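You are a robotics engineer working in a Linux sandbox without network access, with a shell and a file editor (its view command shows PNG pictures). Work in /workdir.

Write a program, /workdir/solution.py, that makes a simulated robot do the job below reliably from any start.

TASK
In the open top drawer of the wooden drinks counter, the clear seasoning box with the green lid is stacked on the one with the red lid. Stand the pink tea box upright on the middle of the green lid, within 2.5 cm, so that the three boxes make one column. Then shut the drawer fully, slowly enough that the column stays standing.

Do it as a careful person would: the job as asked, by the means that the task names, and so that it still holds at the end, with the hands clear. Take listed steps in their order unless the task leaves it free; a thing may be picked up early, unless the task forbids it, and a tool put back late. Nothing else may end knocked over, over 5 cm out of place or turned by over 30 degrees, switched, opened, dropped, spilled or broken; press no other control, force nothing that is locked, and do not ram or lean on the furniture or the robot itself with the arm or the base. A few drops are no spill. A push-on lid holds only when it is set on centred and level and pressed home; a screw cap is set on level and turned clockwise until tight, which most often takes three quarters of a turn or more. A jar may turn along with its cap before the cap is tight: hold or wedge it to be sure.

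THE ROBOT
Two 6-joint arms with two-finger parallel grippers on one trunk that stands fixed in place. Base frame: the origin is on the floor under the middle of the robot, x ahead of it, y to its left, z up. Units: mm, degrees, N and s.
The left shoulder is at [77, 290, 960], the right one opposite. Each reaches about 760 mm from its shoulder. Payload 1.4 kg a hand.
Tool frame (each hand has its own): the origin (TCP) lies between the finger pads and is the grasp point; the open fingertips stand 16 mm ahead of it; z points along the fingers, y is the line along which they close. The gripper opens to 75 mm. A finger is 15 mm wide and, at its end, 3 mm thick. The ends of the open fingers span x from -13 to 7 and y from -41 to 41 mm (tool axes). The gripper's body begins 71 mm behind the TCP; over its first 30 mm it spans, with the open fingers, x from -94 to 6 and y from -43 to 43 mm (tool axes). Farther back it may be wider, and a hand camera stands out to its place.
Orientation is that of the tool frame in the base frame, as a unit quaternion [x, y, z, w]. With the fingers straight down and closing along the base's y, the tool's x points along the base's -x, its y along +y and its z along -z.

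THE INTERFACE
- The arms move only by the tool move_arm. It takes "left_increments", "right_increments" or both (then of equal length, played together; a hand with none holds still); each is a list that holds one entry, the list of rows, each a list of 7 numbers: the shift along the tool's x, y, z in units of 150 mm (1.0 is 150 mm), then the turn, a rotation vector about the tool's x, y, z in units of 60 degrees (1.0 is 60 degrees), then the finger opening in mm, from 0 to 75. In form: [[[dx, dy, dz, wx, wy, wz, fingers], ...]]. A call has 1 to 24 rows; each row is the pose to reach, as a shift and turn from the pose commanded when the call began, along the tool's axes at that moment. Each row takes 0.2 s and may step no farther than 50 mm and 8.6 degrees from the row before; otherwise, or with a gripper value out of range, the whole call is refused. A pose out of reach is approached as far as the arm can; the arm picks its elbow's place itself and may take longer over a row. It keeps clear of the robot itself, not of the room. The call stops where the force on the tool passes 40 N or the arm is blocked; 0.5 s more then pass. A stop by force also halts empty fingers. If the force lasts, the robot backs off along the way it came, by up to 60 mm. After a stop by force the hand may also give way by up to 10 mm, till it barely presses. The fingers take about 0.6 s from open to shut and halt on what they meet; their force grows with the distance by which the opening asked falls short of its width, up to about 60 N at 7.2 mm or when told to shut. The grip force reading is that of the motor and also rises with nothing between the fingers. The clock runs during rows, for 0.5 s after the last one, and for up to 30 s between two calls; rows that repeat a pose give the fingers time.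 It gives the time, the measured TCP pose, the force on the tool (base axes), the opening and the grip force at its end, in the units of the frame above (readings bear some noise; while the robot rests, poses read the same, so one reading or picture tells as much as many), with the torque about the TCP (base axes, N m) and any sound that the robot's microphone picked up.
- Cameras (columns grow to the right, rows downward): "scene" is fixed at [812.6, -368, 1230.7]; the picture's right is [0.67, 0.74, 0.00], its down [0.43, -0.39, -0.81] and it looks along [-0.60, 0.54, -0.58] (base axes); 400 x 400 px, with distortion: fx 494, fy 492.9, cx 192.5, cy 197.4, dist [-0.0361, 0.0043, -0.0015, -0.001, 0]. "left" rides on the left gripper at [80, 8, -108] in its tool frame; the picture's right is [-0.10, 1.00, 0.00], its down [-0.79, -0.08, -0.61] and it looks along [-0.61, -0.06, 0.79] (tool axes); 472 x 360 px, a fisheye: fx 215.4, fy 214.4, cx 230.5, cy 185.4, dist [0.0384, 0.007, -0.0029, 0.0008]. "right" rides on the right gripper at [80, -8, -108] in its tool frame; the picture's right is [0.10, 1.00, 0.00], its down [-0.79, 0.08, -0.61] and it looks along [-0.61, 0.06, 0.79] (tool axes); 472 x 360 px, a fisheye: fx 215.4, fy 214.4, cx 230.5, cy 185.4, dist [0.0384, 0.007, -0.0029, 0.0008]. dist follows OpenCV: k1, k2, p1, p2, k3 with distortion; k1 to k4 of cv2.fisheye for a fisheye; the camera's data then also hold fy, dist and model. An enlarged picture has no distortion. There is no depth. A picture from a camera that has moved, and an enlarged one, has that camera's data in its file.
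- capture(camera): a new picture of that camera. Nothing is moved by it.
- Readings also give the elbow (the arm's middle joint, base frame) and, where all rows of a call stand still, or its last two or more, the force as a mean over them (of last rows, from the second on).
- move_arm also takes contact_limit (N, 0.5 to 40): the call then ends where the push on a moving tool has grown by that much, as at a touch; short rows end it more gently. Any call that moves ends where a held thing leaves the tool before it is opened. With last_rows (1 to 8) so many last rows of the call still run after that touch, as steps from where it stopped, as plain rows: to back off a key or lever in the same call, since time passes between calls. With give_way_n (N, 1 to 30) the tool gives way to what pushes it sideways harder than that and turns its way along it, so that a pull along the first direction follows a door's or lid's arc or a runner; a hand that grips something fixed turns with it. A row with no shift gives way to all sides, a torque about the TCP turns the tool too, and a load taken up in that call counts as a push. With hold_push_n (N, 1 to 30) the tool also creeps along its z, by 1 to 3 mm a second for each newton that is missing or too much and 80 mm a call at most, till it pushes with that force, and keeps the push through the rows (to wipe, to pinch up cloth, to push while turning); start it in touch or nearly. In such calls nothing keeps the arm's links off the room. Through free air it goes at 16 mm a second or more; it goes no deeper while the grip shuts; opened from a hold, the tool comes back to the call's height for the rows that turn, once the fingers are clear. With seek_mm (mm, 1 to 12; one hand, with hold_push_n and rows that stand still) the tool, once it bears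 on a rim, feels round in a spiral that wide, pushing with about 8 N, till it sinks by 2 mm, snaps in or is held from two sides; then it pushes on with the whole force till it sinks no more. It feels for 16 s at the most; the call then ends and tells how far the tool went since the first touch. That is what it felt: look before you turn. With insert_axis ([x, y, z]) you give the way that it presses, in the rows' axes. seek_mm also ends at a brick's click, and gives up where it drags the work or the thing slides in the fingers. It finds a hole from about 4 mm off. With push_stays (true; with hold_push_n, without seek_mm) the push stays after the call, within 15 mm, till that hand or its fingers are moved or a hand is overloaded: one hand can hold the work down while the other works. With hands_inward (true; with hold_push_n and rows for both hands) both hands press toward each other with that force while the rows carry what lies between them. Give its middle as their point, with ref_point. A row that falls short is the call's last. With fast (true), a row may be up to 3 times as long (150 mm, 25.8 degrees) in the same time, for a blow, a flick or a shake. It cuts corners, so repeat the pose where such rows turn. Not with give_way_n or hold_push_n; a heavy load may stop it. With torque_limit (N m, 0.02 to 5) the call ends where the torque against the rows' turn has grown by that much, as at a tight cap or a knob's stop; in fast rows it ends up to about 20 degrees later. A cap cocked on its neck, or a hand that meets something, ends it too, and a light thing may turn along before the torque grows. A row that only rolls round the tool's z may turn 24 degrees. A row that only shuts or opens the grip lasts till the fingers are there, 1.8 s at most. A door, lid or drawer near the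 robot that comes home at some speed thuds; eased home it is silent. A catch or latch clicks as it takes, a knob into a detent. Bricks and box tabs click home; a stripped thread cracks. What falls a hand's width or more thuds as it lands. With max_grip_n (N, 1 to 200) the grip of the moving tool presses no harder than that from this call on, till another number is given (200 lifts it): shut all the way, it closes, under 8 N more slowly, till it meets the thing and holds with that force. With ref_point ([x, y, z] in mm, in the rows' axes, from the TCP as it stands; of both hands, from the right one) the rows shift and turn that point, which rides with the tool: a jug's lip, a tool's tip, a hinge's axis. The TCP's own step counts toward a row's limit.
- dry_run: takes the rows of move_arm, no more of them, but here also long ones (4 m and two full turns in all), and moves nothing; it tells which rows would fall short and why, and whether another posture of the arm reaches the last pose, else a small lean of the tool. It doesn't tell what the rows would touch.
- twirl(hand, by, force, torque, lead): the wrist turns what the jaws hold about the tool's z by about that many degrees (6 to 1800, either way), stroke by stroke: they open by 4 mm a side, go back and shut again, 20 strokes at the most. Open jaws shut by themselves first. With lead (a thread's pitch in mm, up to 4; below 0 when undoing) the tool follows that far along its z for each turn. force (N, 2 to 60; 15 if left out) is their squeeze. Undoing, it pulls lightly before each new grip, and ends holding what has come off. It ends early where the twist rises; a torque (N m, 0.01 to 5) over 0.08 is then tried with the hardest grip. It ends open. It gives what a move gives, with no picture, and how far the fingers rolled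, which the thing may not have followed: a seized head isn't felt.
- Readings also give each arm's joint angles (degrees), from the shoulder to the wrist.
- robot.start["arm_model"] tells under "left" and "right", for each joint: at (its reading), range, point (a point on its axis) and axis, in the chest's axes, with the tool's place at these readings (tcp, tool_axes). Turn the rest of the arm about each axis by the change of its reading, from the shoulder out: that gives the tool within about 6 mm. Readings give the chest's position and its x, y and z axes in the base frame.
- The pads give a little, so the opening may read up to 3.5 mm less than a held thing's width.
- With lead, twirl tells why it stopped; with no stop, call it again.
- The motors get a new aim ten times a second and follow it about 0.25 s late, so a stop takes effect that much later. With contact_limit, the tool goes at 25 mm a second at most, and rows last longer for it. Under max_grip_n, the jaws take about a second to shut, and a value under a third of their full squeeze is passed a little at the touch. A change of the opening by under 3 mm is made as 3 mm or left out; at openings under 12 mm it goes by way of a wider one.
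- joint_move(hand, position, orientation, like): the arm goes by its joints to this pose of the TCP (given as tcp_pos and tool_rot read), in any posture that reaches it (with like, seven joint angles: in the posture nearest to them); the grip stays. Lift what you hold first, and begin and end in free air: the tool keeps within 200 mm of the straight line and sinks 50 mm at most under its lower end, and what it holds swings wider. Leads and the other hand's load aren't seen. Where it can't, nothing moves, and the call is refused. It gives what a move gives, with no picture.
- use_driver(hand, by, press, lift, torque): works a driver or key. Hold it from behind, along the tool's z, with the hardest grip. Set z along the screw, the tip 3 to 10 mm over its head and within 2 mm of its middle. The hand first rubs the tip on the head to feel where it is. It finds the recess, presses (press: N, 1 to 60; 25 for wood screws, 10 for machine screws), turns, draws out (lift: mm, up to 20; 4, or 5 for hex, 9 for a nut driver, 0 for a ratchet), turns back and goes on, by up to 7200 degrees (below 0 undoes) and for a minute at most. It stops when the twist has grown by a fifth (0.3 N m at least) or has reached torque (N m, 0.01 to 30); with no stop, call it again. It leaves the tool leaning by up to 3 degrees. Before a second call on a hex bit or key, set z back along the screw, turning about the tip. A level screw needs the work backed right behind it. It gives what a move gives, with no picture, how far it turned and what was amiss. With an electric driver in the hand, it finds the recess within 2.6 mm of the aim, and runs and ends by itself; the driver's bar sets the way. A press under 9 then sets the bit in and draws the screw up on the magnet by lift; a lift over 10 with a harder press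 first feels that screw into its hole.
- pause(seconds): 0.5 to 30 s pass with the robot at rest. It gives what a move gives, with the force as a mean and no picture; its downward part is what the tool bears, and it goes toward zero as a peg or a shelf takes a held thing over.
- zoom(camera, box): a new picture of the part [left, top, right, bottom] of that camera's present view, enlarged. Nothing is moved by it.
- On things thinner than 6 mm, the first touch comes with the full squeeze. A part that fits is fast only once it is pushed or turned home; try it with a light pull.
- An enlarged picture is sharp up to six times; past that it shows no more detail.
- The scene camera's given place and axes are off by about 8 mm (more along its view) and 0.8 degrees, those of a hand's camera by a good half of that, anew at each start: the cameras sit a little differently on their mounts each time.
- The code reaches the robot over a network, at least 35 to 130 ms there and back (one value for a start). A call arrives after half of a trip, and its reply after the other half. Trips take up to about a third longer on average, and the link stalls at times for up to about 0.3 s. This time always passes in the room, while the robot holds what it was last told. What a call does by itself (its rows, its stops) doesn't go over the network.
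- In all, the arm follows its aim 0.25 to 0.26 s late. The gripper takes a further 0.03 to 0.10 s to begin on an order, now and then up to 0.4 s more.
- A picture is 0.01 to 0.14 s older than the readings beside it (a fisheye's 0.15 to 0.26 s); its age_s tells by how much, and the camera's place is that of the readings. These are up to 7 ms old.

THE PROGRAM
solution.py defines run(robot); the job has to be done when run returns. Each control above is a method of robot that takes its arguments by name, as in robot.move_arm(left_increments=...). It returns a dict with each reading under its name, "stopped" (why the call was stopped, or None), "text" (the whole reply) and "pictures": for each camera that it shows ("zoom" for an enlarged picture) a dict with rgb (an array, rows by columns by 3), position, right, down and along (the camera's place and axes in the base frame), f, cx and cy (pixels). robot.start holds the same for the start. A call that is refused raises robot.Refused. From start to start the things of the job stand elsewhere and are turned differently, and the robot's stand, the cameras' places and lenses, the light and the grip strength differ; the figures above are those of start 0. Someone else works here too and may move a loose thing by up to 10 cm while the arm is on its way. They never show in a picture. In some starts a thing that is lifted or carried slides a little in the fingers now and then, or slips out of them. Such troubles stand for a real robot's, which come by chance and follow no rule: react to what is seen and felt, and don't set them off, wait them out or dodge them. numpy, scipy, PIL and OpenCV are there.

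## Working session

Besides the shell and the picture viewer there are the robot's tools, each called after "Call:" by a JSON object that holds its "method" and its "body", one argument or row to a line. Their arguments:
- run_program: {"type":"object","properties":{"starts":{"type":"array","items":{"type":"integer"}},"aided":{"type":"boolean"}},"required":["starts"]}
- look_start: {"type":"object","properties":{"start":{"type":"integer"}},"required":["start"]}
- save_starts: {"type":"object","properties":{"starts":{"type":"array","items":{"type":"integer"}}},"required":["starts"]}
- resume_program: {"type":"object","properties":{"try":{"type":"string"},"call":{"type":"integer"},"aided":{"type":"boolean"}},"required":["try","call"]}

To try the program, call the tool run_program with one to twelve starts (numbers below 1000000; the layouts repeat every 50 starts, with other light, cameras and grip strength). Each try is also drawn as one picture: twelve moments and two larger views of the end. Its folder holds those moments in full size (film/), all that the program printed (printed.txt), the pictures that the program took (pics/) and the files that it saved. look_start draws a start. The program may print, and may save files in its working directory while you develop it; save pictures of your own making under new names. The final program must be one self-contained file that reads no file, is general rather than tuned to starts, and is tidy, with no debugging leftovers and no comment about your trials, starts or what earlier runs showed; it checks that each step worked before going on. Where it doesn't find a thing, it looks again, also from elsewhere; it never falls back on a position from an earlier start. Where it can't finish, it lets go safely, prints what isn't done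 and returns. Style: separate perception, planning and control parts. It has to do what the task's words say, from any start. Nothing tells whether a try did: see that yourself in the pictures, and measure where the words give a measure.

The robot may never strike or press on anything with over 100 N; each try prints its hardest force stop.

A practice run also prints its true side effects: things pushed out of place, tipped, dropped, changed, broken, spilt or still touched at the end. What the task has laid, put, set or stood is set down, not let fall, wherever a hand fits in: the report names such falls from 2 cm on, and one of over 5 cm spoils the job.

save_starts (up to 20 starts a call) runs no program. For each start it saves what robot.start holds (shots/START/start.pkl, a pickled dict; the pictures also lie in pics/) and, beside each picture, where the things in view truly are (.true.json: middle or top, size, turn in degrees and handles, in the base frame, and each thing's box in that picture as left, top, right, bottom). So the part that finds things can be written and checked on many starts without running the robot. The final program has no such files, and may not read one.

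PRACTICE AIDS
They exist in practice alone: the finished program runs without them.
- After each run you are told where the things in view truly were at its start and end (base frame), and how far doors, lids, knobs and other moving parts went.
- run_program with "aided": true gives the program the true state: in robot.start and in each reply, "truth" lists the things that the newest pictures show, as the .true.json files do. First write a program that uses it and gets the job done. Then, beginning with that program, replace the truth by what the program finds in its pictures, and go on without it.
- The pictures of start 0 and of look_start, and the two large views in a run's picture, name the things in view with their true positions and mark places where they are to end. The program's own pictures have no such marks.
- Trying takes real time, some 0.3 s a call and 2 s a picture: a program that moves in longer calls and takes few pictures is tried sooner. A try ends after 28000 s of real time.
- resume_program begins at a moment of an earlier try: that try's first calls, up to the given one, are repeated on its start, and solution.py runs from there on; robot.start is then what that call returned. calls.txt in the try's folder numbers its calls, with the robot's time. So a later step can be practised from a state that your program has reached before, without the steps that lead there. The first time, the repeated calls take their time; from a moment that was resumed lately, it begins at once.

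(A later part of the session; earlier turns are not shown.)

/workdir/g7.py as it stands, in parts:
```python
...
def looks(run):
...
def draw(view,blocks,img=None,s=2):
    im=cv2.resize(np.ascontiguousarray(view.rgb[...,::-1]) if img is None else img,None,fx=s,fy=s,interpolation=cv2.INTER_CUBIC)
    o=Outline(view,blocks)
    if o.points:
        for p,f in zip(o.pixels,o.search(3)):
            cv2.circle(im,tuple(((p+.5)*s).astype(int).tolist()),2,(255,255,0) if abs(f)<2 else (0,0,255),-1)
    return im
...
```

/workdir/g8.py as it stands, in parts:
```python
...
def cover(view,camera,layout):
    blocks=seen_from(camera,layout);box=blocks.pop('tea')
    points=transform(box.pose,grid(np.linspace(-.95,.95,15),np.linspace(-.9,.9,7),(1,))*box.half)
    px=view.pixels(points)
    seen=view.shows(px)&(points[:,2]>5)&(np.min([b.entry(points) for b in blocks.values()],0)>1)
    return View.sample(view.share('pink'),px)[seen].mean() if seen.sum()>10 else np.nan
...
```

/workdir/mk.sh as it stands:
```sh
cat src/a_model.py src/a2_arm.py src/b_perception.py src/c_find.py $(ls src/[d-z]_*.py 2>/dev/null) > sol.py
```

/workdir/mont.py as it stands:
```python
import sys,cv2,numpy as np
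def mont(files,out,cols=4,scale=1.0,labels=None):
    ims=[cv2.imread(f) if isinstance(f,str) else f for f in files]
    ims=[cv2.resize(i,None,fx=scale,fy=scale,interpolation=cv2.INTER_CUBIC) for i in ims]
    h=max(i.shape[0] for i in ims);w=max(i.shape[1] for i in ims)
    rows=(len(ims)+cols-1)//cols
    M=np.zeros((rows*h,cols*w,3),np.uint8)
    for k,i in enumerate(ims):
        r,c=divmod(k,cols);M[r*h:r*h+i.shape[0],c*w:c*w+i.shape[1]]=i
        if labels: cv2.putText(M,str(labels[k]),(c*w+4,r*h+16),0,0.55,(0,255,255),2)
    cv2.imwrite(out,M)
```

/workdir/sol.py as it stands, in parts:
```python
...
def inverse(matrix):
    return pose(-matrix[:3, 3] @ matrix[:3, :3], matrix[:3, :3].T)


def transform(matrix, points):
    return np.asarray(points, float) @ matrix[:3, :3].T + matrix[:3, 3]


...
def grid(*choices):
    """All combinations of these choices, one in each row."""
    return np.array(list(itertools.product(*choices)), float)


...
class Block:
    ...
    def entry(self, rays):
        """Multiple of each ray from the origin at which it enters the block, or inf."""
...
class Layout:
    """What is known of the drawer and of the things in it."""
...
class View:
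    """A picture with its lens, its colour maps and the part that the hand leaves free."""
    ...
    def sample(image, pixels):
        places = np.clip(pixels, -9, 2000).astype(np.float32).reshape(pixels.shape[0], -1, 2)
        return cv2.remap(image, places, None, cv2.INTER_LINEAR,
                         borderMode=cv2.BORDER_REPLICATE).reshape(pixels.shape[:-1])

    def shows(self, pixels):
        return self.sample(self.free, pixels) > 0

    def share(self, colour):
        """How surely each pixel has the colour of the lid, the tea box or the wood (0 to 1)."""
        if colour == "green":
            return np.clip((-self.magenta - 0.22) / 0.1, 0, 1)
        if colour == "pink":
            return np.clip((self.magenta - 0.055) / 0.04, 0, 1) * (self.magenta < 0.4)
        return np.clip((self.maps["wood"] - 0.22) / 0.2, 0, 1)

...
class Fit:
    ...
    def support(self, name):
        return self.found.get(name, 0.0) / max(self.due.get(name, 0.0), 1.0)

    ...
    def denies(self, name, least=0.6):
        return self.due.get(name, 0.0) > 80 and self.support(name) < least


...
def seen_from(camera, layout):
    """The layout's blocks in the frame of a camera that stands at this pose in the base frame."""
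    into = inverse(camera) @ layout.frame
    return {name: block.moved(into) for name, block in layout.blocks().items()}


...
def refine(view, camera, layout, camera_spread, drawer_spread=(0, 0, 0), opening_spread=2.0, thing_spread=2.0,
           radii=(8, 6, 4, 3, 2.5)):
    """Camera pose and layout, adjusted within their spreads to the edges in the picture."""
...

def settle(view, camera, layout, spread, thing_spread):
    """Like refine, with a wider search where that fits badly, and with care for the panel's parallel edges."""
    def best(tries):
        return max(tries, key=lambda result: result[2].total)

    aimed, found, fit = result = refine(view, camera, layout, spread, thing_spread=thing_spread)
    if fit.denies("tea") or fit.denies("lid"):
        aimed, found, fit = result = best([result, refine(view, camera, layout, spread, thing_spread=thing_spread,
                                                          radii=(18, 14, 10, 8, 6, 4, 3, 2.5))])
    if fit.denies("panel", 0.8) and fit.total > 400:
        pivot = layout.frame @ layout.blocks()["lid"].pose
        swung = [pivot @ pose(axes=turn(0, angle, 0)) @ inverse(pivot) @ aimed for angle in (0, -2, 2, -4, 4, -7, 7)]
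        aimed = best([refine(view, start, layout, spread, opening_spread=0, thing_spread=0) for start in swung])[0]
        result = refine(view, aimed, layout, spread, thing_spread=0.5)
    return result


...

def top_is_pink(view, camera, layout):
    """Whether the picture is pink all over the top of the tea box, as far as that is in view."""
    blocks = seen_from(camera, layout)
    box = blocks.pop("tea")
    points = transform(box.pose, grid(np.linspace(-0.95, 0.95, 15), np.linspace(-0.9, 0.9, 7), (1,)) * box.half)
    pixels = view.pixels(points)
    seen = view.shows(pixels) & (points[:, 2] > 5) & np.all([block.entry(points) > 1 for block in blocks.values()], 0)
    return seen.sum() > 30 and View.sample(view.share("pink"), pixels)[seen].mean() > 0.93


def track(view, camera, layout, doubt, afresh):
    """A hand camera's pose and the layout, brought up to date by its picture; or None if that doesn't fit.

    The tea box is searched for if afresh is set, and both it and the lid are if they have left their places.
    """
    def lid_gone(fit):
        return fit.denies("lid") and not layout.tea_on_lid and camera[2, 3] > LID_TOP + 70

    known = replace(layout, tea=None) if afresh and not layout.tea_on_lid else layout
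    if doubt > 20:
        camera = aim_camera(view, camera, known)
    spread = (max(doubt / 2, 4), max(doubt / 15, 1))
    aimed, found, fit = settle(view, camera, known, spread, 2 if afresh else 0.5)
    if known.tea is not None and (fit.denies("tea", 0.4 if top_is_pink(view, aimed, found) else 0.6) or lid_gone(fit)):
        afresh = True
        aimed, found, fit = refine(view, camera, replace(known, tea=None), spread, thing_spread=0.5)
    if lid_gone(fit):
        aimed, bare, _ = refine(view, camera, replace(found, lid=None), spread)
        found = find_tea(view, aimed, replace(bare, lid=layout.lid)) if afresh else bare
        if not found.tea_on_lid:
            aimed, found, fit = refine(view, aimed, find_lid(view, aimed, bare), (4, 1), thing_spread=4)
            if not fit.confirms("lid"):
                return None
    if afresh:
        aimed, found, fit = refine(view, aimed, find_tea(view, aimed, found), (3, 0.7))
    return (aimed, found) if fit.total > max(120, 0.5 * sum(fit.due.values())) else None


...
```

View /workdir/m.png

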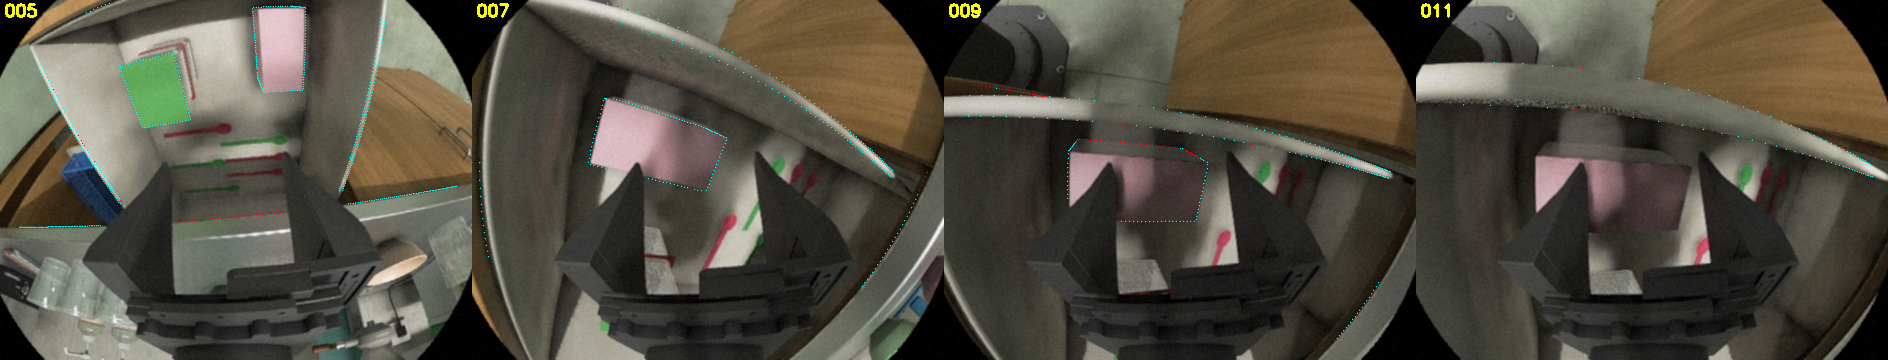

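```bash
cd /workdir; cat > h3.py <<'E'
from g7 import *
from g8 import cover
K=looks('041_start96');ims=[]
for n in(9,11):
    view,cam,L,r,rep=K[n]
    a,f,fit=settle(view,cam,L,(4,1),0.5)
    print(n,f.tea,{k:(round(float(fit.support(k)),2),int(fit.due[k])) for k in fit.due},cover(view,a,f),cover(view,cam,L))
    m=cv2.cvtColor(np.clip((view.magenta+.08)/.3*255,0,255).astype(np.uint8),cv2.COLOR_GRAY2BGR)
    ims+=[draw(view,seen_from(a,f)),draw(view,seen_from(a,f),m)]
mont(ims,'m.png',cols=4,scale=.5)
E
python h3.py
```

```text
9 [112.8 103.2   0.2] {'panel': (0.04, 76), 'left wall': (0.87, 633), 'worktop': (0.96, 76), 'tea': (0.63, 335)} 0.99779004 0.9143716
11 [112.9 102.2   0. ] {'left wall': (0.92, 422), 'tea': (0.47, 368)} 0.67105263 0.999957
```

View /workdir/m.png

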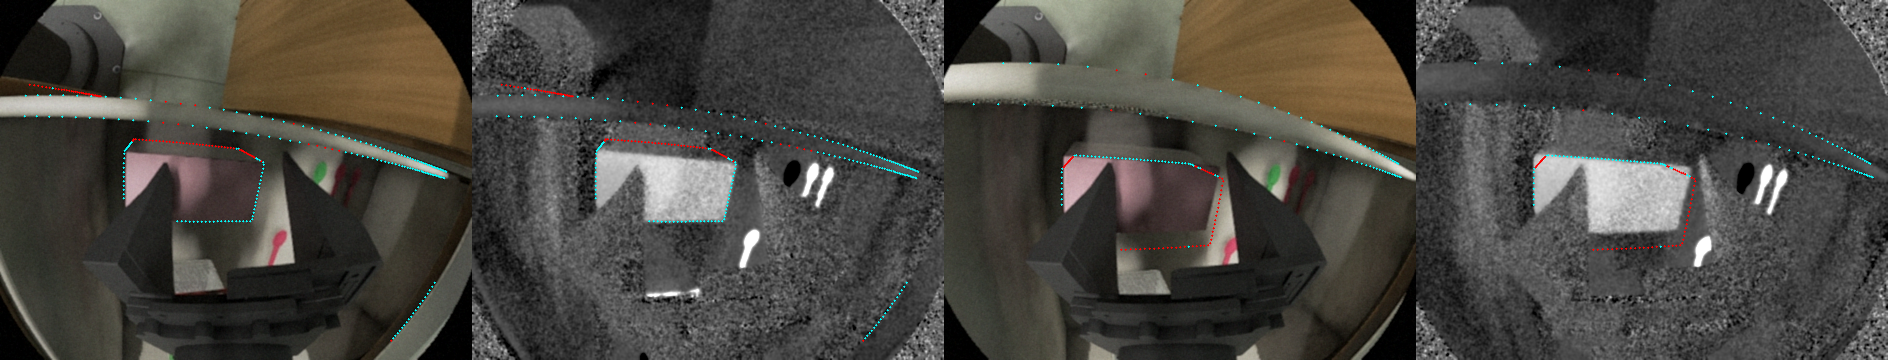

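```bash
cd /workdir; python - <<'E'
import re
p='src/c_find.py';s=open(p).read()
a=s.index('def top_is_pink');b=s.index('def track(')
s=s[:a]+s[b:]
s=s.replace('''def settle(view, camera, layout, spread, thing_spread):''','''def tea_gone(view, camera, layout, fit):
    """Whether the tea box is not where the layout has it.

    Its printed sides may show no pink, so less of its outline will do if all that is seen of its top is pink.
    """
    if not fit.denies("tea"):
        return False
    blocks = seen_from(camera, layout)
    box = blocks.pop("tea")
    points = transform(box.pose, grid(np.linspace(-0.95, 0.95, 15), np.linspace(-0.9, 0.9, 7), (1,)) * box.half)
    pixels = view.pixels(points)
    seen = view.shows(pixels) & (points[:, 2] > 5) & np.all([block.entry(points) > 1 for block in blocks.values()], 0)
    return fit.denies("tea", 0.4) or seen.sum() < 30 or View.sample(view.share("pink"), pixels)[seen].mean() < 0.93


def settle(view, camera, layout, spread, thing_spread):''')
s=s.replace('''    if fit.denies("tea") or fit.denies("lid"):
''','''    if tea_gone(view, *result) or fit.denies("lid"):
''')
s=s.replace('''(fit.denies("tea", 0.4 if top_is_pink(view, aimed, found) else 0.6) or lid_gone(fit))''','''(tea_gone(view, aimed, found, fit) or lid_gone(fit))''')
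open(p,'w').write(s)
E
sh mk.sh; awk 'length>120' sol.py; grep -n "tea_gone\|top_is_pink" sol.py
cat > h4.py <<'E'
import glob,os,sol,sol_v3
from g7 import *
from multiprocessing import Pool
def one(run):
    out=[]
    try:K=looks(run)
    except Exception: return []
    for n,(view,cam,L,r,rep) in K.items():
        if L.tea is None or r['held'] is not None or r['k'].get('afresh'): continue
        sp=(max(r['doubt']/2,4),max(r['doubt']/15,1))
        if r['doubt']>20 or not refine(view,cam,L,sp,thing_spread=.5)[2].denies('tea'): out.append(None);continue
        a=sol_v3.track(view,cam,sol_v3.Layout(**vars(L)),r['doubt'],False);b=sol.track(view,cam,L,r['doubt'],False)
        f=lambda o:None if not o else None if o[1].tea is None else o[1].tea.round().tolist()
        t=[x['centre'] for x in (rep.get('truth') or {'things':[]})['things'] if 'tea' in x['name']] if isinstance(rep.get('truth'),dict) else [x['centre'] for x in rep.get('truth') or [] if 'tea box' in x['name']]
        tr=transform(inverse(L.frame),t[0])[:2].round().tolist() if t else None
        out.append((run,n,L.tea.round().tolist(),f(a),f(b),tr,None if not(a and b) else round(float(np.linalg.norm((a[0]-b[0])[:3,3])),1)))
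    return out
if __name__=='__main__':
    runs=[os.path.basename(os.path.dirname(p)) for p in sorted(glob.glob('runs/0[234]*/log.pkl'))]
    R=sum(Pool(2).map(one,runs,1),[]);print(len(R),'looks;',sum(r is not None for r in R),'with a poor first fit')
    for r in R:
        if r and (r[3]!=r[4] or r[4] is None):print(*r)
E
OMP_NUM_THREADS=1 timeout 570 python h4.py
```

```text
665:def tea_gone(view, camera, layout, fit):
686:    if tea_gone(view, *result) or fit.denies("lid"):
762:    if known.tea is not None and (tea_gone(view, aimed, found, fit) or lid_gone(fit)):
767 looks; 29 with a poor first fit
029_start21 9 [94.0, 37.0, 0.0] None None [165.0, 5.0] 0.0
033_start91 26 [115.0, 71.0, 0.0] [114.0, 71.0, -0.0] [114.0, 72.0, -0.0] [106.0, 72.0] 2.7
041_start96 11 [113.0, 103.0, 0.0] None [113.0, 103.0, 0.0] [107.0, 111.0] 1.3
```

```bash
cd /workdir; cp sol.py final_v4.py; cp sol.py solution.py; python -c "import solution"; grep -c "_LOG\|pickle" solution.py
```

```text
0
```

Call:
{"method": "run_program", "body": {
  "starts": [247,346,442,600,711,817,926,1008,1139,1248,1397,1404]
}}

```text
start 247: the program ran to its end; ended at 258 s after 134 calls; force stops 0; side effects: none; picture: runs/042_start247/film.png
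truly, at the start (base frame, mm): lotus tea box middle [495.0, 177.0, 611.0], turned -135.0 degrees; lid of the sugar box middle [597.0, 3.0, 714.0], turned to -0.0 degrees (shut 0.0, open 110.0); top drawer of the drinks counter middle [585.0, 97.0, 647.0], slid to 300.0 (shut 0.0, open 391.0); bowl of soybeans middle [530.0, 431.0, 868.0], turned 135.0 degrees; juice jug middle [397.0, 524.0, 898.0], turned -135.0 degrees; sugar box middle [594.0, 0.0, 678.0], turned 135.0 degrees; lid of the salt box middle [597.0, 3.0, 642.0], turned to -0.0 degrees (shut 0.0, open 110.0)
truly, at the end (base frame, mm): lotus tea box middle [814.0, 209.0, 755.0], turned 169.0 degrees; lid of the sugar box middle [810.0, 216.0, 714.0], turned to -0.0 degrees (shut 0.0, open 110.0); top drawer of the drinks counter middle [797.0, 309.0, 647.0], slid to -0.0 (shut 0.0, open 391.0); juice jug middle [397.0, 524.0, 898.0], turned -135.0 degrees; bowl of soybeans middle [530.0, 431.0, 868.0], turned 135.0 degrees
truly, parts that move: lid of the sugar box turns from 0 (shut) to 110 (open) degrees: -0 at the start, -0 to -0 on the way, -0 at the end; top drawer of the drinks counter slides from 0 (shut) to 391 (open) mm: 300 at the start, -0 to 300 on the way, -0 at the end; lid of the salt box turns from 0 (shut) to 110 (open) degrees: -0 at the start, -0 to -0 on the way, -0 at the end; second door of the drinks counter turns from 0 (shut) to 110 (open) degrees: 0 at the start, 0 to 0 on the way, 0 at the end
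Trying again: no clear way for the hand.
Trying again: stopped in row 6 (left hand): the held thing left the tool; the commanded pose is now the measured one.
Trying again: no clear way for the hand.

start 346: the program ran to its end; ended at 252 s after 131 calls; force stops 0; side effects: none; picture: runs/042_start346/film.png
truly, at the start (base frame, mm): lotus tea box middle [425.0, 152.0, 611.0], turned -135.0 degrees; lid of the sugar box middle [562.0, 39.0, 714.0], turned to -0.0 degrees (shut 0.0, open 110.0); top drawer of the drinks counter middle [550.0, 132.0, 647.0], slid to 300.0 (shut 0.0, open 391.0); bowl of soybeans middle [495.0, 467.0, 868.0], turned 135.0 degrees; juice jug middle [362.0, 560.0, 898.0], turned -135.0 degrees; sugar box middle [559.0, 35.0, 678.0], turned 135.0 degrees; dessert bowl middle [702.0, 419.0, 866.0], turned 135.0 degrees; lid of the salt box middle [562.0, 39.0, 642.0], turned to -0.0 degrees (shut 0.0, open 110.0)
truly, at the end (base frame, mm): lotus tea box middle [773.0, 249.0, 755.0], turned -166.0 degrees; lid of the sugar box middle [774.0, 251.0, 714.0], turned to -0.0 degrees (shut 0.0, open 110.0); top drawer of the drinks counter middle [762.0, 344.0, 647.0], slid to -0.0 (shut 0.0, open 391.0); juice jug middle [362.0, 560.0, 898.0], turned -135.0 degrees; bowl of soybeans middle [495.0, 467.0, 868.0], turned 135.0 degrees
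truly, parts that move: lid of the sugar box turns from 0 (shut) to 110 (open) degrees: -0 at the start, -0 to -0 on the way, -0 at the end; top drawer of the drinks counter slides from 0 (shut) to 391 (open) mm: 300 at the start, -0 to 300 on the way, -0 at the end; lid of the salt box turns from 0 (shut) to 110 (open) degrees: -0 at the start, -0 to -0 on the way, -0 at the end; second door of the drinks counter turns from 0 (shut) to 110 (open) degrees: 0 at the start, 0 to 0 on the way, 0 at the end; second drawer of the drinks counter slides from 0 (shut) to 391 (open) mm: 0 at the start, 0 to 0 on the way, 0 at the end

start 442: the program ran to its end; ended at 358 s after 167 calls; force stops 0; side effects: none; picture: runs/042_start442/film.png
truly, at the start (base frame, mm): lotus tea box middle [431.0, 42.0, 611.0], turned -135.0 degrees; lid of the sugar box middle [597.0, -68.0, 714.0], turned to -0.0 degrees (shut 0.0, open 110.0); top drawer of the drinks counter middle [585.0, 26.0, 647.0], slid to 300.0 (shut 0.0, open 391.0); bowl of soybeans middle [530.0, 361.0, 868.0], turned 135.0 degrees; juice jug middle [397.0, 454.0, 898.0], turned -135.0 degrees; sugar box middle [594.0, -71.0, 678.0], turned 135.0 degrees
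truly, at the end (base frame, mm): lotus tea box middle [808.0, 144.0, 755.0], turned -149.0 degrees; lid of the sugar box middle [810.0, 145.0, 714.0], turned to -0.0 degrees (shut 0.0, open 110.0); top drawer of the drinks counter middle [797.0, 238.0, 647.0], slid to -0.0 (shut 0.0, open 391.0); juice jug middle [397.0, 454.0, 898.0], turned -135.0 degrees; bowl of soybeans middle [530.0, 361.0, 868.0], turned 135.0 degrees; front roller of the cane press middle [287.0, 726.0, 1080.0], turned to -0.0 degrees (shut 0.0, open 360.0)
truly, parts that move: lid of the sugar box turns from 0 (shut) to 110 (open) degrees: -0 at the start, -0 to -0 on the way, -0 at the end; top drawer of the drinks counter slides from 0 (shut) to 391 (open) mm: 300 at the start, -0 to 300 on the way, -0 at the end; lid of the salt box turns from 0 (shut) to 110 (open) degrees: -0 at the start, -0 to -0 on the way, -0 at the end; second door of the drinks counter turns from 0 (shut) to 110 (open) degrees: 0 at the start, 0 to 0 on the way, 0 at the end; second drawer of the drinks counter slides from 0 (shut) to 391 (open) mm: 0 at the start, 0 to 0 on the way, 0 at the end; front roller of the cane press turns from 0 (shut) to 360 (open) degrees: -0 at the start, -0 to -0 on the way, -0 at the end; motor switch of the cane press turns from -12 (shut) to 12 (open) degrees: -12 at the start, -12 to -12 on the way, -12 at the end

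start 600: the program ran to its end; ended at 219 s after 108 calls; force stops 0; side effects: none; picture: runs/042_start600/film.png
truly, at the start (base frame, mm): lotus tea box middle [440.0, 132.0, 611.0], turned -135.0 degrees; lid of the sugar box middle [526.0, -68.0, 714.0], turned to -0.0 degrees (shut 0.0, open 110.0); top drawer of the drinks counter middle [514.0, 26.0, 647.0], slid to 300.0 (shut 0.0, open 391.0); dessert bowl middle [551.0, 197.0, 866.0], turned 135.0 degrees; bowl of soybeans middle [460.0, 361.0, 868.0], turned 135.0 degrees; sugar box middle [523.0, -71.0, 678.0], turned 135.0 degrees; juice jug middle [326.0, 454.0, 898.0], turned -135.0 degrees; lid of the salt box middle [526.0, -68.0, 642.0], turned to -0.0 degrees (shut 0.0, open 110.0); dessert bowl middle [646.0, 102.0, 866.0], turned 135.0 degrees; salt box middle [523.0, -71.0, 606.0], turned 135.0 degrees
truly, at the end (base frame, mm): lotus tea box middle [737.0, 143.0, 755.0], turned -134.0 degrees; lid of the sugar box middle [739.0, 145.0, 714.0], turned to -0.0 degrees (shut 0.0, open 110.0); top drawer of the drinks counter middle [726.0, 238.0, 647.0], slid to -0.0 (shut 0.0, open 391.0); juice jug middle [326.0, 454.0, 898.0], turned -135.0 degrees; bowl of soybeans middle [460.0, 361.0, 868.0], turned 135.0 degrees; dessert bowl middle [551.0, 197.0, 866.0], turned 135.0 degrees
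truly, parts that move: lid of the sugar box turns from 0 (shut) to 110 (open) degrees: -0 at the start, -0 to -0 on the way, -0 at the end; top drawer of the drinks counter slides from 0 (shut) to 391 (open) mm: 300 at the start, -0 to 300 on the way, -0 at the end; lid of the salt box turns from 0 (shut) to 110 (open) degrees: -0 at the start, -0 to -0 on the way, -0 at the end; motor switch of the cane press turns from -12 (shut) to 12 (open) degrees: -12 at the start, -12 to -12 on the way, -12 at the end; front roller of the cane press turns from 0 (shut) to 360 (open) degrees: -0 at the start, -0 to -0 on the way, -0 at the end; second drawer of the drinks counter slides from 0 (shut) to 391 (open) mm: 0 at the start, 0 to 0 on the way, 0 at the end

start 711: the program ran to its end; ended at 155 s after 72 calls; force stops 1, the hardest at 40 N; side effects: none; picture: runs/042_start711/film.png
truly, at the start (base frame, mm): lotus tea box middle [498.0, 96.0, 611.0], turned -135.0 degrees; lid of the sugar box middle [597.0, -68.0, 714.0], turned to -0.0 degrees (shut 0.0, open 110.0); top drawer of the drinks counter middle [585.0, 26.0, 647.0], slid to 300.0 (shut 0.0, open 391.0); bowl of soybeans middle [530.0, 361.0, 868.0], turned 135.0 degrees; juice jug middle [397.0, 454.0, 898.0], turned -135.0 degrees; motor switch of the cane press middle [331.0, 575.0, 1090.0], turned to -12.0 degrees (shut -12.0, open 12.0); sugar box middle [594.0, -71.0, 678.0], turned 135.0 degrees; dessert bowl middle [701.0, 277.0, 866.0], turned 135.0 degrees
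truly, at the end (base frame, mm): lotus tea box middle [813.0, 145.0, 755.0], turned -135.0 degrees; lid of the sugar box middle [810.0, 146.0, 714.0], turned to -0.0 degrees (shut 0.0, open 110.0); top drawer of the drinks counter middle [797.0, 238.0, 647.0], slid to -0.0 (shut 0.0, open 391.0); juice jug middle [397.0, 454.0, 898.0], turned -135.0 degrees; motor switch of the cane press middle [331.0, 575.0, 1090.0], turned to -12.0 degrees (shut -12.0, open 12.0); bowl of soybeans middle [530.0, 361.0, 868.0], turned 135.0 degrees; front roller of the cane press middle [287.0, 726.0, 1080.0], turned to -0.0 degrees (shut 0.0, open 360.0)
truly, parts that move: lid of the sugar box turns from 0 (shut) to 110 (open) degrees: -0 at the start, -0 to -0 on the way, -0 at the end; top drawer of the drinks counter slides from 0 (shut) to 391 (open) mm: 300 at the start, -0 to 300 on the way, -0 at the end; motor switch of the cane press turns from -12 (shut) to 12 (open) degrees: -12 at the start, -12 to -12 on the way, -12 at the end; front roller of the cane press turns from 0 (shut) to 360 (open) degrees: -0 at the start, -0 to -0 on the way, -0 at the end; lid of the salt box turns from 0 (shut) to 110 (open) degrees: -0 at the start, -0 to -0 on the way, -0 at the end; second door of the drinks counter turns from 0 (shut) to 110 (open) degrees: 0 at the start, 0 to 0 on the way, 0 at the end; second drawer of the drinks counter slides from 0 (shut) to 391 (open) mm: 0 at the start, 0 to 0 on the way, 0 at the end

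start 817: the program ran to its end; ended at 243 s after 131 calls; force stops 0; side effects: none; picture: runs/042_start817/film.png
truly, at the start (base frame, mm): lotus tea box middle [595.0, 81.0, 611.0], turned -180.0 degrees; lid of the sugar box middle [524.0, -120.0, 714.0], turned to -0.0 degrees (shut 0.0, open 110.0); top drawer of the drinks counter middle [582.0, -45.0, 647.0], slid to 300.0 (shut 0.0, open 391.0); sugar box middle [520.0, -120.0, 678.0], turned 90.0 degrees; lid of the salt box middle [524.0, -120.0, 642.0], turned to -0.0 degrees (shut 0.0, open 110.0)
truly, at the end (base frame, mm): lid of the sugar box middle [824.0, -120.0, 714.0], turned to -0.0 degrees (shut 0.0, open 110.0); top drawer of the drinks counter middle [882.0, -45.0, 647.0], slid to -0.0 (shut 0.0, open 391.0)
truly, parts that move: lid of the sugar box turns from 0 (shut) to 110 (open) degrees: -0 at the start, -0 to -0 on the way, -0 at the end; top drawer of the drinks counter slides from 0 (shut) to 391 (open) mm: 300 at the start, -0 to 300 on the way, -0 at the end; lid of the salt box turns from 0 (shut) to 110 (open) degrees: -0 at the start, -0 to -0 on the way, -0 at the end; second door of the drinks counter turns from 0 (shut) to 110 (open) degrees: 0 at the start, 0 to 0 on the way, 0 at the end; second drawer of the drinks counter slides from 0 (shut) to 391 (open) mm: 0 at the start, 0 to 0 on the way, 0 at the end

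start 926: the program ran to its end; ended at 233 s after 120 calls; force stops 0; side effects: none; picture: runs/042_start926/film.png
truly, at the start (base frame, mm): lotus tea box middle [470.0, 39.0, 611.0], turned -135.0 degrees; lid of the sugar box middle [562.0, -32.0, 714.0], turned to -0.0 degrees (shut 0.0, open 110.0); top drawer of the drinks counter middle [550.0, 62.0, 647.0], slid to 300.0 (shut 0.0, open 391.0); bowl of soybeans middle [495.0, 396.0, 868.0], turned 135.0 degrees; juice jug middle [362.0, 489.0, 898.0], turned -135.0 degrees; sugar box middle [559.0, -35.0, 678.0], turned 135.0 degrees; lid of the salt box middle [562.0, -32.0, 642.0], turned to -0.0 degrees (shut 0.0, open 110.0); dessert bowl middle [716.0, 362.0, 866.0], turned 135.0 degrees; salt box middle [559.0, -35.0, 606.0], turned 135.0 degrees
truly, at the end (base frame, mm): lotus tea box middle [778.0, 183.0, 755.0], turned -135.0 degrees; lid of the sugar box middle [774.0, 180.0, 714.0], turned to -0.0 degrees (shut 0.0, open 110.0); top drawer of the drinks counter middle [762.0, 274.0, 647.0], slid to -0.0 (shut 0.0, open 391.0); juice jug middle [362.0, 489.0, 898.0], turned -135.0 degrees; bowl of soybeans middle [495.0, 396.0, 868.0], turned 135.0 degrees
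truly, parts that move: lid of the sugar box turns from 0 (shut) to 110 (open) degrees: -0 at the start, -0 to -0 on the way, -0 at the end; top drawer of the drinks counter slides from 0 (shut) to 391 (open) mm: 300 at the start, -0 to 300 on the way, -0 at the end; lid of the salt box turns from 0 (shut) to 110 (open) degrees: -0 at the start, -0 to -0 on the way, -0 at the end; motor switch of the cane press turns from -12 (shut) to 12 (open) degrees: -12 at the start, -12 to -12 on the way, -12 at the end; second door of the drinks counter turns from 0 (shut) to 110 (open) degrees: 0 at the start, 0 to 0 on the way, 0 at the end

start 1008: the program ran to its end; ended at 184 s after 81 calls; force stops 0; side effects: none; picture: runs/042_start1008/film.png
truly, at the start (base frame, mm): lotus tea box middle [392.0, 197.0, 611.0], turned -135.0 degrees; lid of the sugar box middle [491.0, 39.0, 714.0], turned to -0.0 degrees (shut 0.0, open 110.0); top drawer of the drinks counter middle [479.0, 132.0, 647.0], slid to 300.0 (shut 0.0, open 391.0); dessert bowl middle [517.0, 305.0, 866.0], turned 135.0 degrees; bowl of soybeans middle [424.0, 467.0, 868.0], turned 135.0 degrees; dessert bowl middle [612.0, 209.0, 866.0], turned 135.0 degrees; juice jug middle [291.0, 560.0, 898.0], turned -135.0 degrees; sugar box middle [488.0, 35.0, 678.0], turned 135.0 degrees; lid of the salt box middle [491.0, 39.0, 642.0], turned to -0.0 degrees (shut 0.0, open 110.0); salt box middle [488.0, 35.0, 606.0], turned 135.0 degrees
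truly, at the end (base frame, mm): lotus tea box middle [705.0, 251.0, 755.0], turned -135.0 degrees; lid of the sugar box middle [704.0, 251.0, 714.0], turned to -0.0 degrees (shut 0.0, open 110.0); top drawer of the drinks counter middle [691.0, 344.0, 647.0], slid to -0.0 (shut 0.0, open 391.0); bowl of soybeans middle [424.0, 467.0, 868.0], turned 135.0 degrees; juice jug middle [291.0, 560.0, 898.0], turned -135.0 degrees; dessert bowl middle [517.0, 305.0, 866.0], turned 135.0 degrees; dessert bowl middle [612.0, 209.0, 866.0], turned 135.0 degrees
truly, parts that move: lid of the sugar box turns from 0 (shut) to 110 (open) degrees: -0 at the start, -0 to -0 on the way, -0 at the end; top drawer of the drinks counter slides from 0 (shut) to 391 (open) mm: 300 at the start, -0 to 300 on the way, -0 at the end; lid of the salt box turns from 0 (shut) to 110 (open) degrees: -0 at the start, -0 to -0 on the way, -0 at the end; second door of the drinks counter turns from 0 (shut) to 110 (open) degrees: 0 at the start, 0 to 0 on the way, 0 at the end; second drawer of the drinks counter slides from 0 (shut) to 391 (open) mm: 0 at the start, 0 to 0 on the way, 0 at the end

start 1139: the program ran to its end; ended at 238 s after 118 calls; force stops 0; side effects: none; picture: runs/042_start1139/film.png
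truly, at the start (base frame, mm): lotus tea box middle [413.0, 98.0, 611.0], turned -135.0 degrees; lid of the sugar box middle [526.0, -68.0, 714.0], turned to -0.0 degrees (shut 0.0, open 110.0); top drawer of the drinks counter middle [514.0, 26.0, 647.0], slid to 300.0 (shut 0.0, open 391.0); bowl of soybeans middle [460.0, 361.0, 868.0], turned 135.0 degrees; juice jug middle [326.0, 454.0, 898.0], turned -135.0 degrees; sugar box middle [523.0, -71.0, 678.0], turned 135.0 degrees; lid of the salt box middle [526.0, -68.0, 642.0], turned to -0.0 degrees (shut 0.0, open 110.0); dessert bowl middle [636.0, 282.0, 866.0], turned 135.0 degrees; salt box middle [523.0, -71.0, 606.0], turned 135.0 degrees; dessert bowl middle [731.0, 187.0, 866.0], turned 135.0 degrees
truly, at the end (base frame, mm): lotus tea box middle [741.0, 144.0, 755.0], turned -135.0 degrees; lid of the sugar box middle [739.0, 145.0, 714.0], turned to -0.0 degrees (shut 0.0, open 110.0); top drawer of the drinks counter middle [726.0, 238.0, 647.0], slid to -0.0 (shut 0.0, open 391.0); juice jug middle [326.0, 454.0, 898.0], turned -135.0 degrees; bowl of soybeans middle [460.0, 361.0, 868.0], turned 135.0 degrees; dessert bowl middle [636.0, 282.0, 866.0], turned 135.0 degrees
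truly, parts that move: lid of the sugar box turns from 0 (shut) to 110 (open) degrees: -0 at the start, -0 to -0 on the way, -0 at the end; top drawer of the drinks counter slides from 0 (shut) to 391 (open) mm: 300 at the start, -0 to 300 on the way, -0 at the end; lid of the salt box turns from 0 (shut) to 110 (open) degrees: -0 at the start, -0 to -0 on the way, -0 at the end; motor switch of the cane press turns from -12 (shut) to 12 (open) degrees: -12 at the start, -12 to -12 on the way, -12 at the end; second door of the drinks counter turns from 0 (shut) to 110 (open) degrees: 0 at the start, 0 to 0 on the way, 0 at the end; front roller of the cane press turns from 0 (shut) to 360 (open) degrees: -0 at the start, -0 to -0 on the way, -0 at the end; second drawer of the drinks counter slides from 0 (shut) to 391 (open) mm: 0 at the start, 0 to 0 on the way, 0 at the end
Trying again: stopped in row 6 (right hand): the held thing left the tool; the commanded pose is now the measured one.

start 1248: the program ran to its end; ended at 320 s after 159 calls; force stops 0; side effects: none; picture: runs/042_start1248/film.png
truly, at the start (base frame, mm): lotus tea box middle [475.0, -3.0, 611.0], turned -135.0 degrees; lid of the sugar box middle [597.0, -68.0, 714.0], turned to -0.0 degrees (shut 0.0, open 110.0); top drawer of the drinks counter middle [585.0, 26.0, 647.0], slid to 300.0 (shut 0.0, open 391.0); bowl of soybeans middle [530.0, 361.0, 868.0], turned 135.0 degrees; juice jug middle [397.0, 454.0, 898.0], turned -135.0 degrees; sugar box middle [594.0, -71.0, 678.0], turned 135.0 degrees; lid of the salt box middle [597.0, -68.0, 642.0], turned to -0.0 degrees (shut 0.0, open 110.0); dessert spoon middle [643.0, 163.0, 575.0], turned 135.0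 degrees; salt box middle [594.0, -71.0, 606.0], turned 135.0 degrees; dessert spoon middle [676.0, 201.0, 575.0], turned 135.0 degrees
truly, at the end (base frame, mm): lotus tea box middle [816.0, 147.0, 755.0], turned -135.0 degrees; lid of the sugar box middle [810.0, 145.0, 714.0], turned to -0.0 degrees (shut 0.0, open 110.0); top drawer of the drinks counter middle [797.0, 238.0, 647.0], slid to -0.0 (shut 0.0, open 391.0); juice jug middle [397.0, 454.0, 898.0], turned -135.0 degrees; bowl of soybeans middle [530.0, 361.0, 868.0], turned 135.0 degrees
truly, parts that move: lid of the sugar box turns from 0 (shut) to 110 (open) degrees: -0 at the start, -0 to -0 on the way, -0 at the end; top drawer of the drinks counter slides from 0 (shut) to 391 (open) mm: 300 at the start, -0 to 300 on the way, -0 at the end; lid of the salt box turns from 0 (shut) to 110 (open) degrees: -0 at the start, -0 to -0 on the way, -0 at the end; motor switch of the cane press turns from -12 (shut) to 12 (open) degrees: -12 at the start, -12 to -12 on the way, -12 at the end; front roller of the cane press turns from 0 (shut) to 360 (open) degrees: -0 at the start, -0 to -0 on the way, -0 at the end; second drawer of the drinks counter slides from 0 (shut) to 391 (open) mm: 0 at the start, 0 to 0 on the way, 0 at the end; second door of the drinks counter turns from 0 (shut) to 110 (open) degrees: 0 at the start, 0 to 0 on the way, 0 at the end

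start 1397: the program ran to its end; ended at 294 s after 141 calls; force stops 0; side effects: none; picture: runs/042_start1397/film.png
truly, at the start (base frame, mm): lotus tea box middle [495.0, 177.0, 611.0], turned -135.0 degrees; lid of the sugar box middle [597.0, 3.0, 714.0], turned to -0.0 degrees (shut 0.0, open 110.0); top drawer of the drinks counter middle [585.0, 97.0, 647.0], slid to 300.0 (shut 0.0, open 391.0); bowl of soybeans middle [530.0, 431.0, 868.0], turned 135.0 degrees; sugar box middle [594.0, 0.0, 678.0], turned 135.0 degrees; juice jug middle [397.0, 524.0, 898.0], turned -135.0 degrees; lid of the salt box middle [597.0, 3.0, 642.0], turned to -0.0 degrees (shut 0.0, open 110.0)
truly, at the end (base frame, mm): lotus tea box middle [813.0, 212.0, 755.0], turned 178.0 degrees; lid of the sugar box middle [810.0, 216.0, 714.0], turned to -0.0 degrees (shut 0.0, open 110.0); top drawer of the drinks counter middle [797.0, 309.0, 647.0], slid to -0.0 (shut 0.0, open 391.0); juice jug middle [397.0, 524.0, 898.0], turned -135.0 degrees; bowl of soybeans middle [530.0, 431.0, 868.0], turned 135.0 degrees
truly, parts that move: lid of the sugar box turns from 0 (shut) to 110 (open) degrees: -0 at the start, -0 to -0 on the way, -0 at the end; top drawer of the drinks counter slides from 0 (shut) to 391 (open) mm: 300 at the start, -0 to 300 on the way, -0 at the end; lid of the salt box turns from 0 (shut) to 110 (open) degrees: -0 at the start, -0 to -0 on the way, -0 at the end; second door of the drinks counter turns from 0 (shut) to 110 (open) degrees: 0 at the start, 0 to 0 on the way, 0 at the end; motor switch of the cane press turns from -12 (shut) to 12 (open) degrees: -12 at the start, -12 to -12 on the way, -12 at the end
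Trying again: no clear way for the hand.

start 1404: the program ran to its end; ended at 267 s after 118 calls; force stops 0; side effects: none; picture: runs/042_start1404/film.png
truly, at the start (base frame, mm): lotus tea box middle [461.0, 201.0, 611.0], turned -135.0 degrees; lid of the sugar box middle [526.0, 3.0, 714.0], turned to -0.0 degrees (shut 0.0, open 110.0); top drawer of the drinks counter middle [514.0, 97.0, 647.0], slid to 300.0 (shut 0.0, open 391.0); bowl of soybeans middle [460.0, 431.0, 868.0], turned 135.0 degrees; dessert bowl middle [614.0, 331.0, 866.0], turned 135.0 degrees; sugar box middle [523.0, 0.0, 678.0], turned 135.0 degrees; lid of the salt box middle [526.0, 3.0, 642.0], turned to -0.0 degrees (shut 0.0, open 110.0); juice jug middle [326.0, 524.0, 898.0], turned -135.0 degrees; dessert bowl middle [709.0, 235.0, 866.0], turned 135.0 degrees; salt box middle [523.0, 0.0, 606.0], turned 135.0 degrees; dessert spoon middle [572.0, 234.0, 575.0], turned 135.0 degrees; dessert spoon middle [605.0, 272.0, 575.0], turned 135.0 degrees; dessert spoon middle [627.0, 116.0, 575.0], turned 135.0 degrees
truly, at the end (base frame, mm): lotus tea box middle [745.0, 217.0, 755.0], turned -135.0 degrees; lid of the sugar box middle [738.0, 216.0, 714.0], turned to -0.0 degrees (shut 0.0, open 110.0); top drawer of the drinks counter middle [726.0, 309.0, 647.0], slid to -0.0 (shut 0.0, open 391.0); juice jug middle [326.0, 524.0, 898.0], turned -135.0 degrees; bowl of soybeans middle [460.0, 431.0, 868.0], turned 135.0 degrees; dessert bowl middle [614.0, 331.0, 866.0], turned 135.0 degrees
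truly, parts that move: lid of the sugar box turns from 0 (shut) to 110 (open) degrees: -0 at the start, -0 to -0 on the way, -0 at the end; top drawer of the drinks counter slides from 0 (shut) to 391 (open) mm: 300 at the start, -0 to 300 on the way, -0 at the end; lid of the salt box turns from 0 (shut) to 110 (open) degrees: -0 at the start, -0 to -0 on the way, -0 at the end; motor switch of the cane press turns from -12 (shut) to 12 (open) degrees: -12 at the start, -12 to -12 on the way, -12 at the end; second door of the drinks counter turns from 0 (shut) to 110 (open) degrees: 0 at the start, 0 to 0 on the way, 0 at the end; second drawer of the drinks counter slides from 0 (shut) to 391 (open) mm: 0 at the start, 0 to 0 on the way, 0 at the end
Trying again: the tea box has been moved.
```

View /workdir/runs/042_start817/film.png

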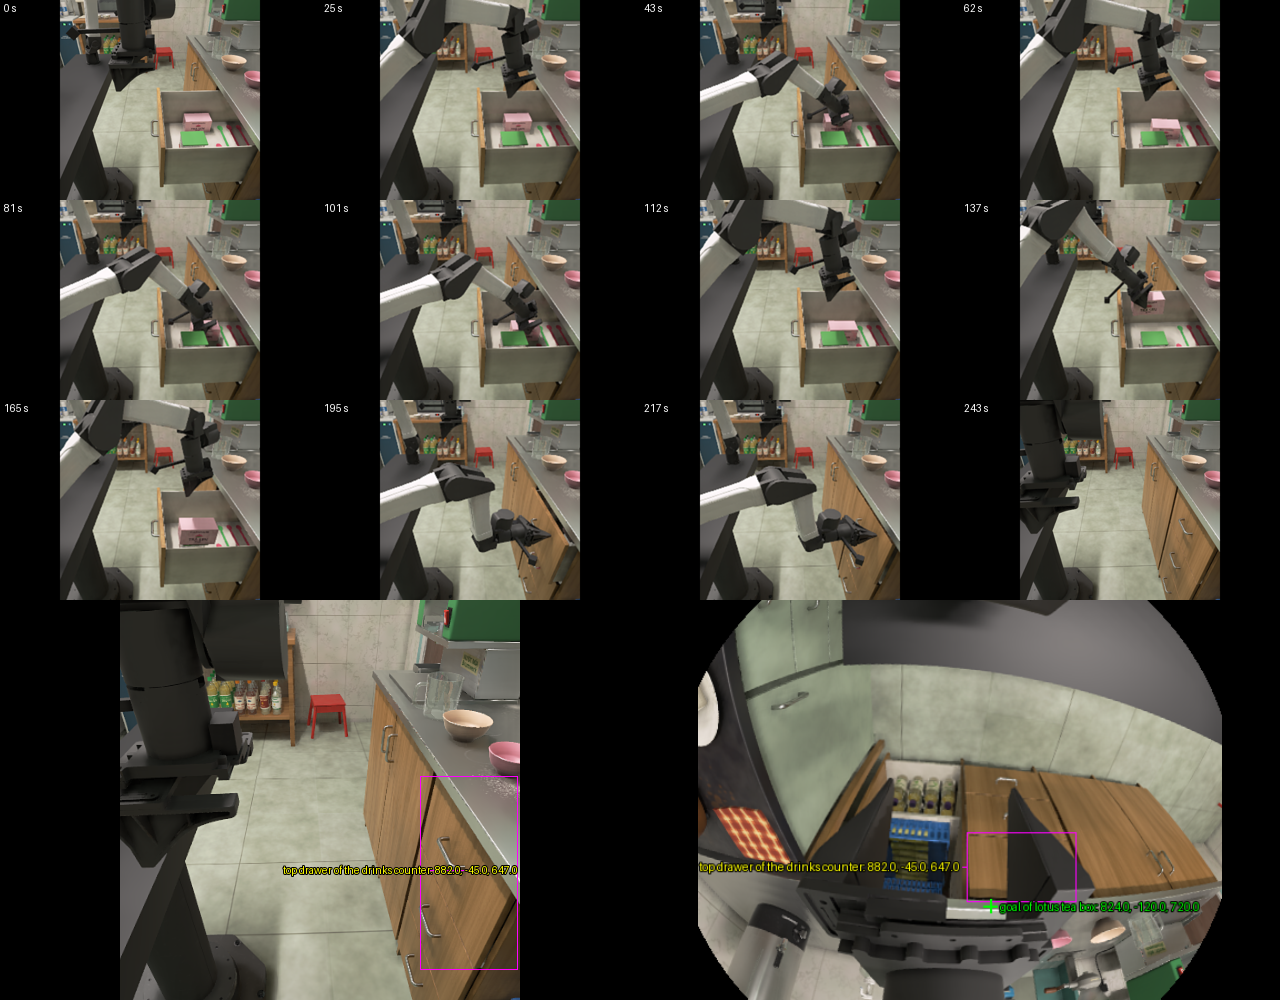

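View /workdir/runs/042_start247/film.png

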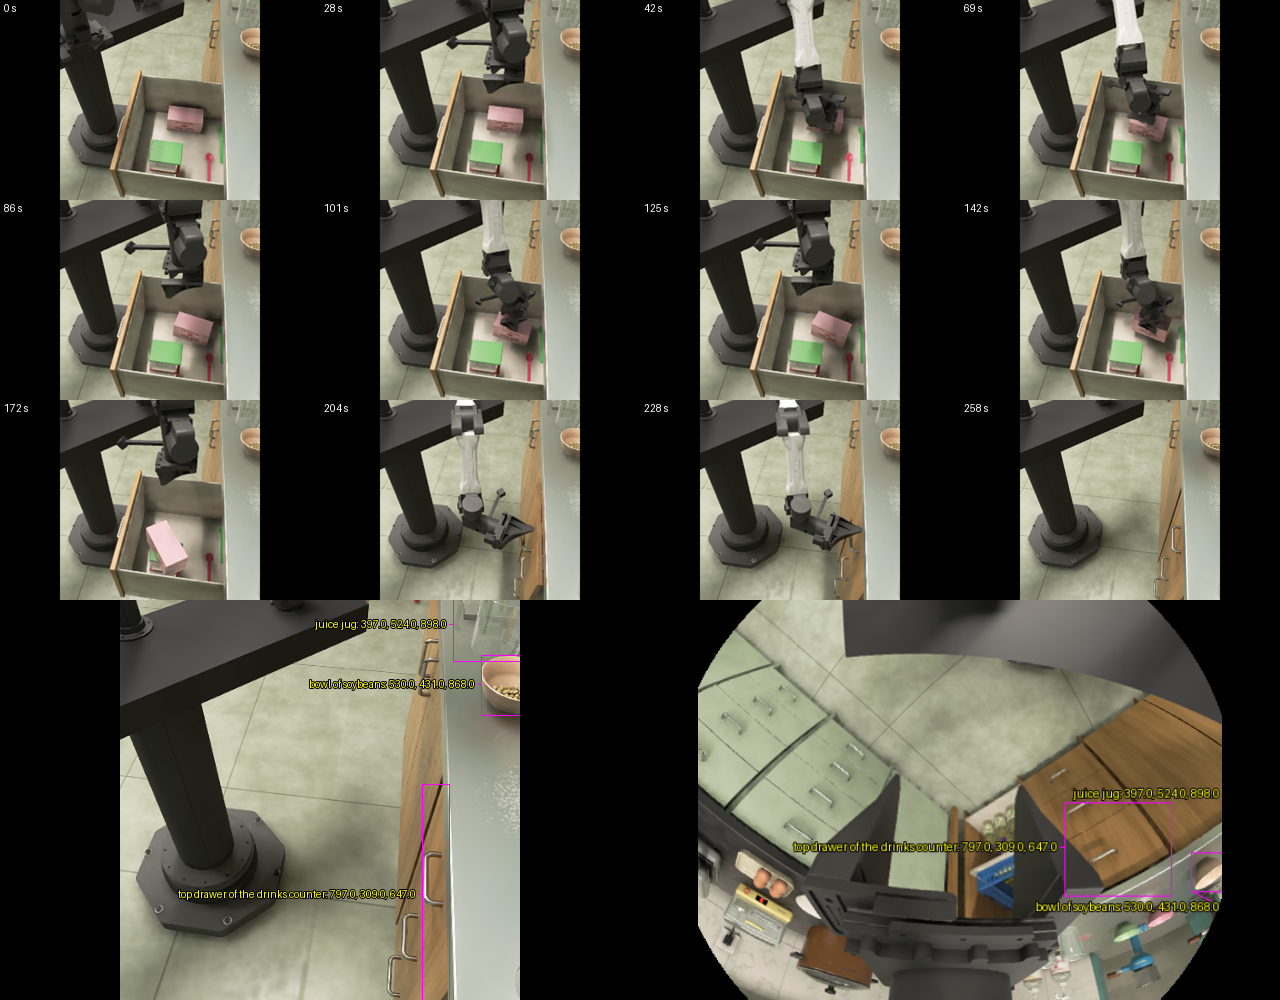

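```bash
cd /workdir; tail -8 runs/042_start711/calls.txt | tr '\n' ';'; echo; grep -n capture runs/042_start817/calls.txt | tail -2 | tr '\n' ';'; tail -5 runs/042_start817/calls.txt | tr '\n' ';'; echo; cat runs/042_start247/printed.txt
```

```text
65 139.7 s move_arm;66 141.3 s move_arm;67 142.9 s move_arm;68 144.5 s move_arm;69 146.0 s move_arm;70 148.3 s move_arm;71 150.5 s move_arm;72 154.9 s move_arm;
78:78 140.6 s capture;86:86 153.6 s capture;127 232.7 s move_arm;128 234.2 s move_arm;129 236.4 s move_arm;130 238.9 s move_arm;131 242.9 s move_arm;
Trying again: no clear way for the hand.
Trying again: stopped in row 6 (left hand): the held thing left the tool; the commanded pose is now the measured one.
Trying again: no clear way for the hand.
```

```bash
cd /workdir; cat > solution.py <<'E'
def run(robot):
    s=robot.start
    print(s['t'],s['right_wrist_force'],s['stopped'])
E
```

```text
(no output)
```

Call:
{"method": "resume_program", "body": {
  "try": "042_start817",
  "call": 128
}}

```text
start 817: the program ran to its end; ended at 234 s after 0 calls; force stops 0; side effects: stall unit drawer31 is still touched; picture: runs/043_start817/film.png
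truly, at the start (base frame, mm): lotus tea box middle [595.0, 81.0, 611.0], turned -180.0 degrees; lid of the sugar box middle [524.0, -120.0, 714.0], turned to -0.0 degrees (shut 0.0, open 110.0); top drawer of the drinks counter middle [582.0, -45.0, 647.0], slid to 300.0 (shut 0.0, open 391.0); sugar box middle [520.0, -120.0, 678.0], turned 90.0 degrees; lid of the salt box middle [524.0, -120.0, 642.0], turned to -0.0 degrees (shut 0.0, open 110.0)
truly, at the end (base frame, mm): lid of the sugar box middle [824.0, -120.0, 714.0], turned to -0.0 degrees (shut 0.0, open 110.0); top drawer of the drinks counter middle [882.0, -45.0, 647.0], slid to -0.0 (shut 0.0, open 391.0); sugar box middle [820.0, -120.0, 678.0], turned 90.0 degrees; lid of the salt box middle [824.0, -120.0, 642.0], turned to -0.0 degrees (shut 0.0, open 110.0); dessert bowl middle [809.0, -85.0, 866.0], turned 90.0 degrees; takeaway cup middle [770.0, -250.0, 890.0], turned 90.0 degrees; salt box middle [819.0, -120.0, 606.0], turned 90.0 degrees; takeaway cup middle [770.0, -345.0, 890.0], turned 90.0 degrees; dessert bowl middle [809.0, 50.0, 866.0], turned 90.0 degrees; takeaway cup middle [770.0, -440.0, 890.0], turned 90.0 degrees; dessert spoon middle [974.0, -111.0, 575.0], turned 90.0 degrees; second drawer of the drinks counter middle [882.0, -45.0, 415.0], slid to 0.0 (shut 0.0, open 391.0); bowl of soybeans middle [780.0, 230.0, 868.0], turned 90.0 degrees; dessert spoon middle [1069.0, -137.0, 575.0], turned 90.0 degrees; drinking straw middle [813.0, -559.0, 848.0], turned 90.0 degrees
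truly, parts that move: lid of the sugar box turns from 0 (shut) to 110 (open) degrees: -0 at the start, -0 to -0 on the way, -0 at the end; top drawer of the drinks counter slides from 0 (shut) to 391 (open) mm: 300 at the start, -0 to 300 on the way, -0 at the end; lid of the salt box turns from 0 (shut) to 110 (open) degrees: -0 at the start, -0 to -0 on the way, -0 at the end; second door of the drinks counter turns from 0 (shut) to 110 (open) degrees: 0 at the start, 0 to 0 on the way, 0 at the end; second drawer of the drinks counter slides from 0 (shut) to 391 (open) mm: 0 at the start, 0 to 0 on the way, 0 at the end
234.2 [-14.7, -2.1, 4.9] None
```

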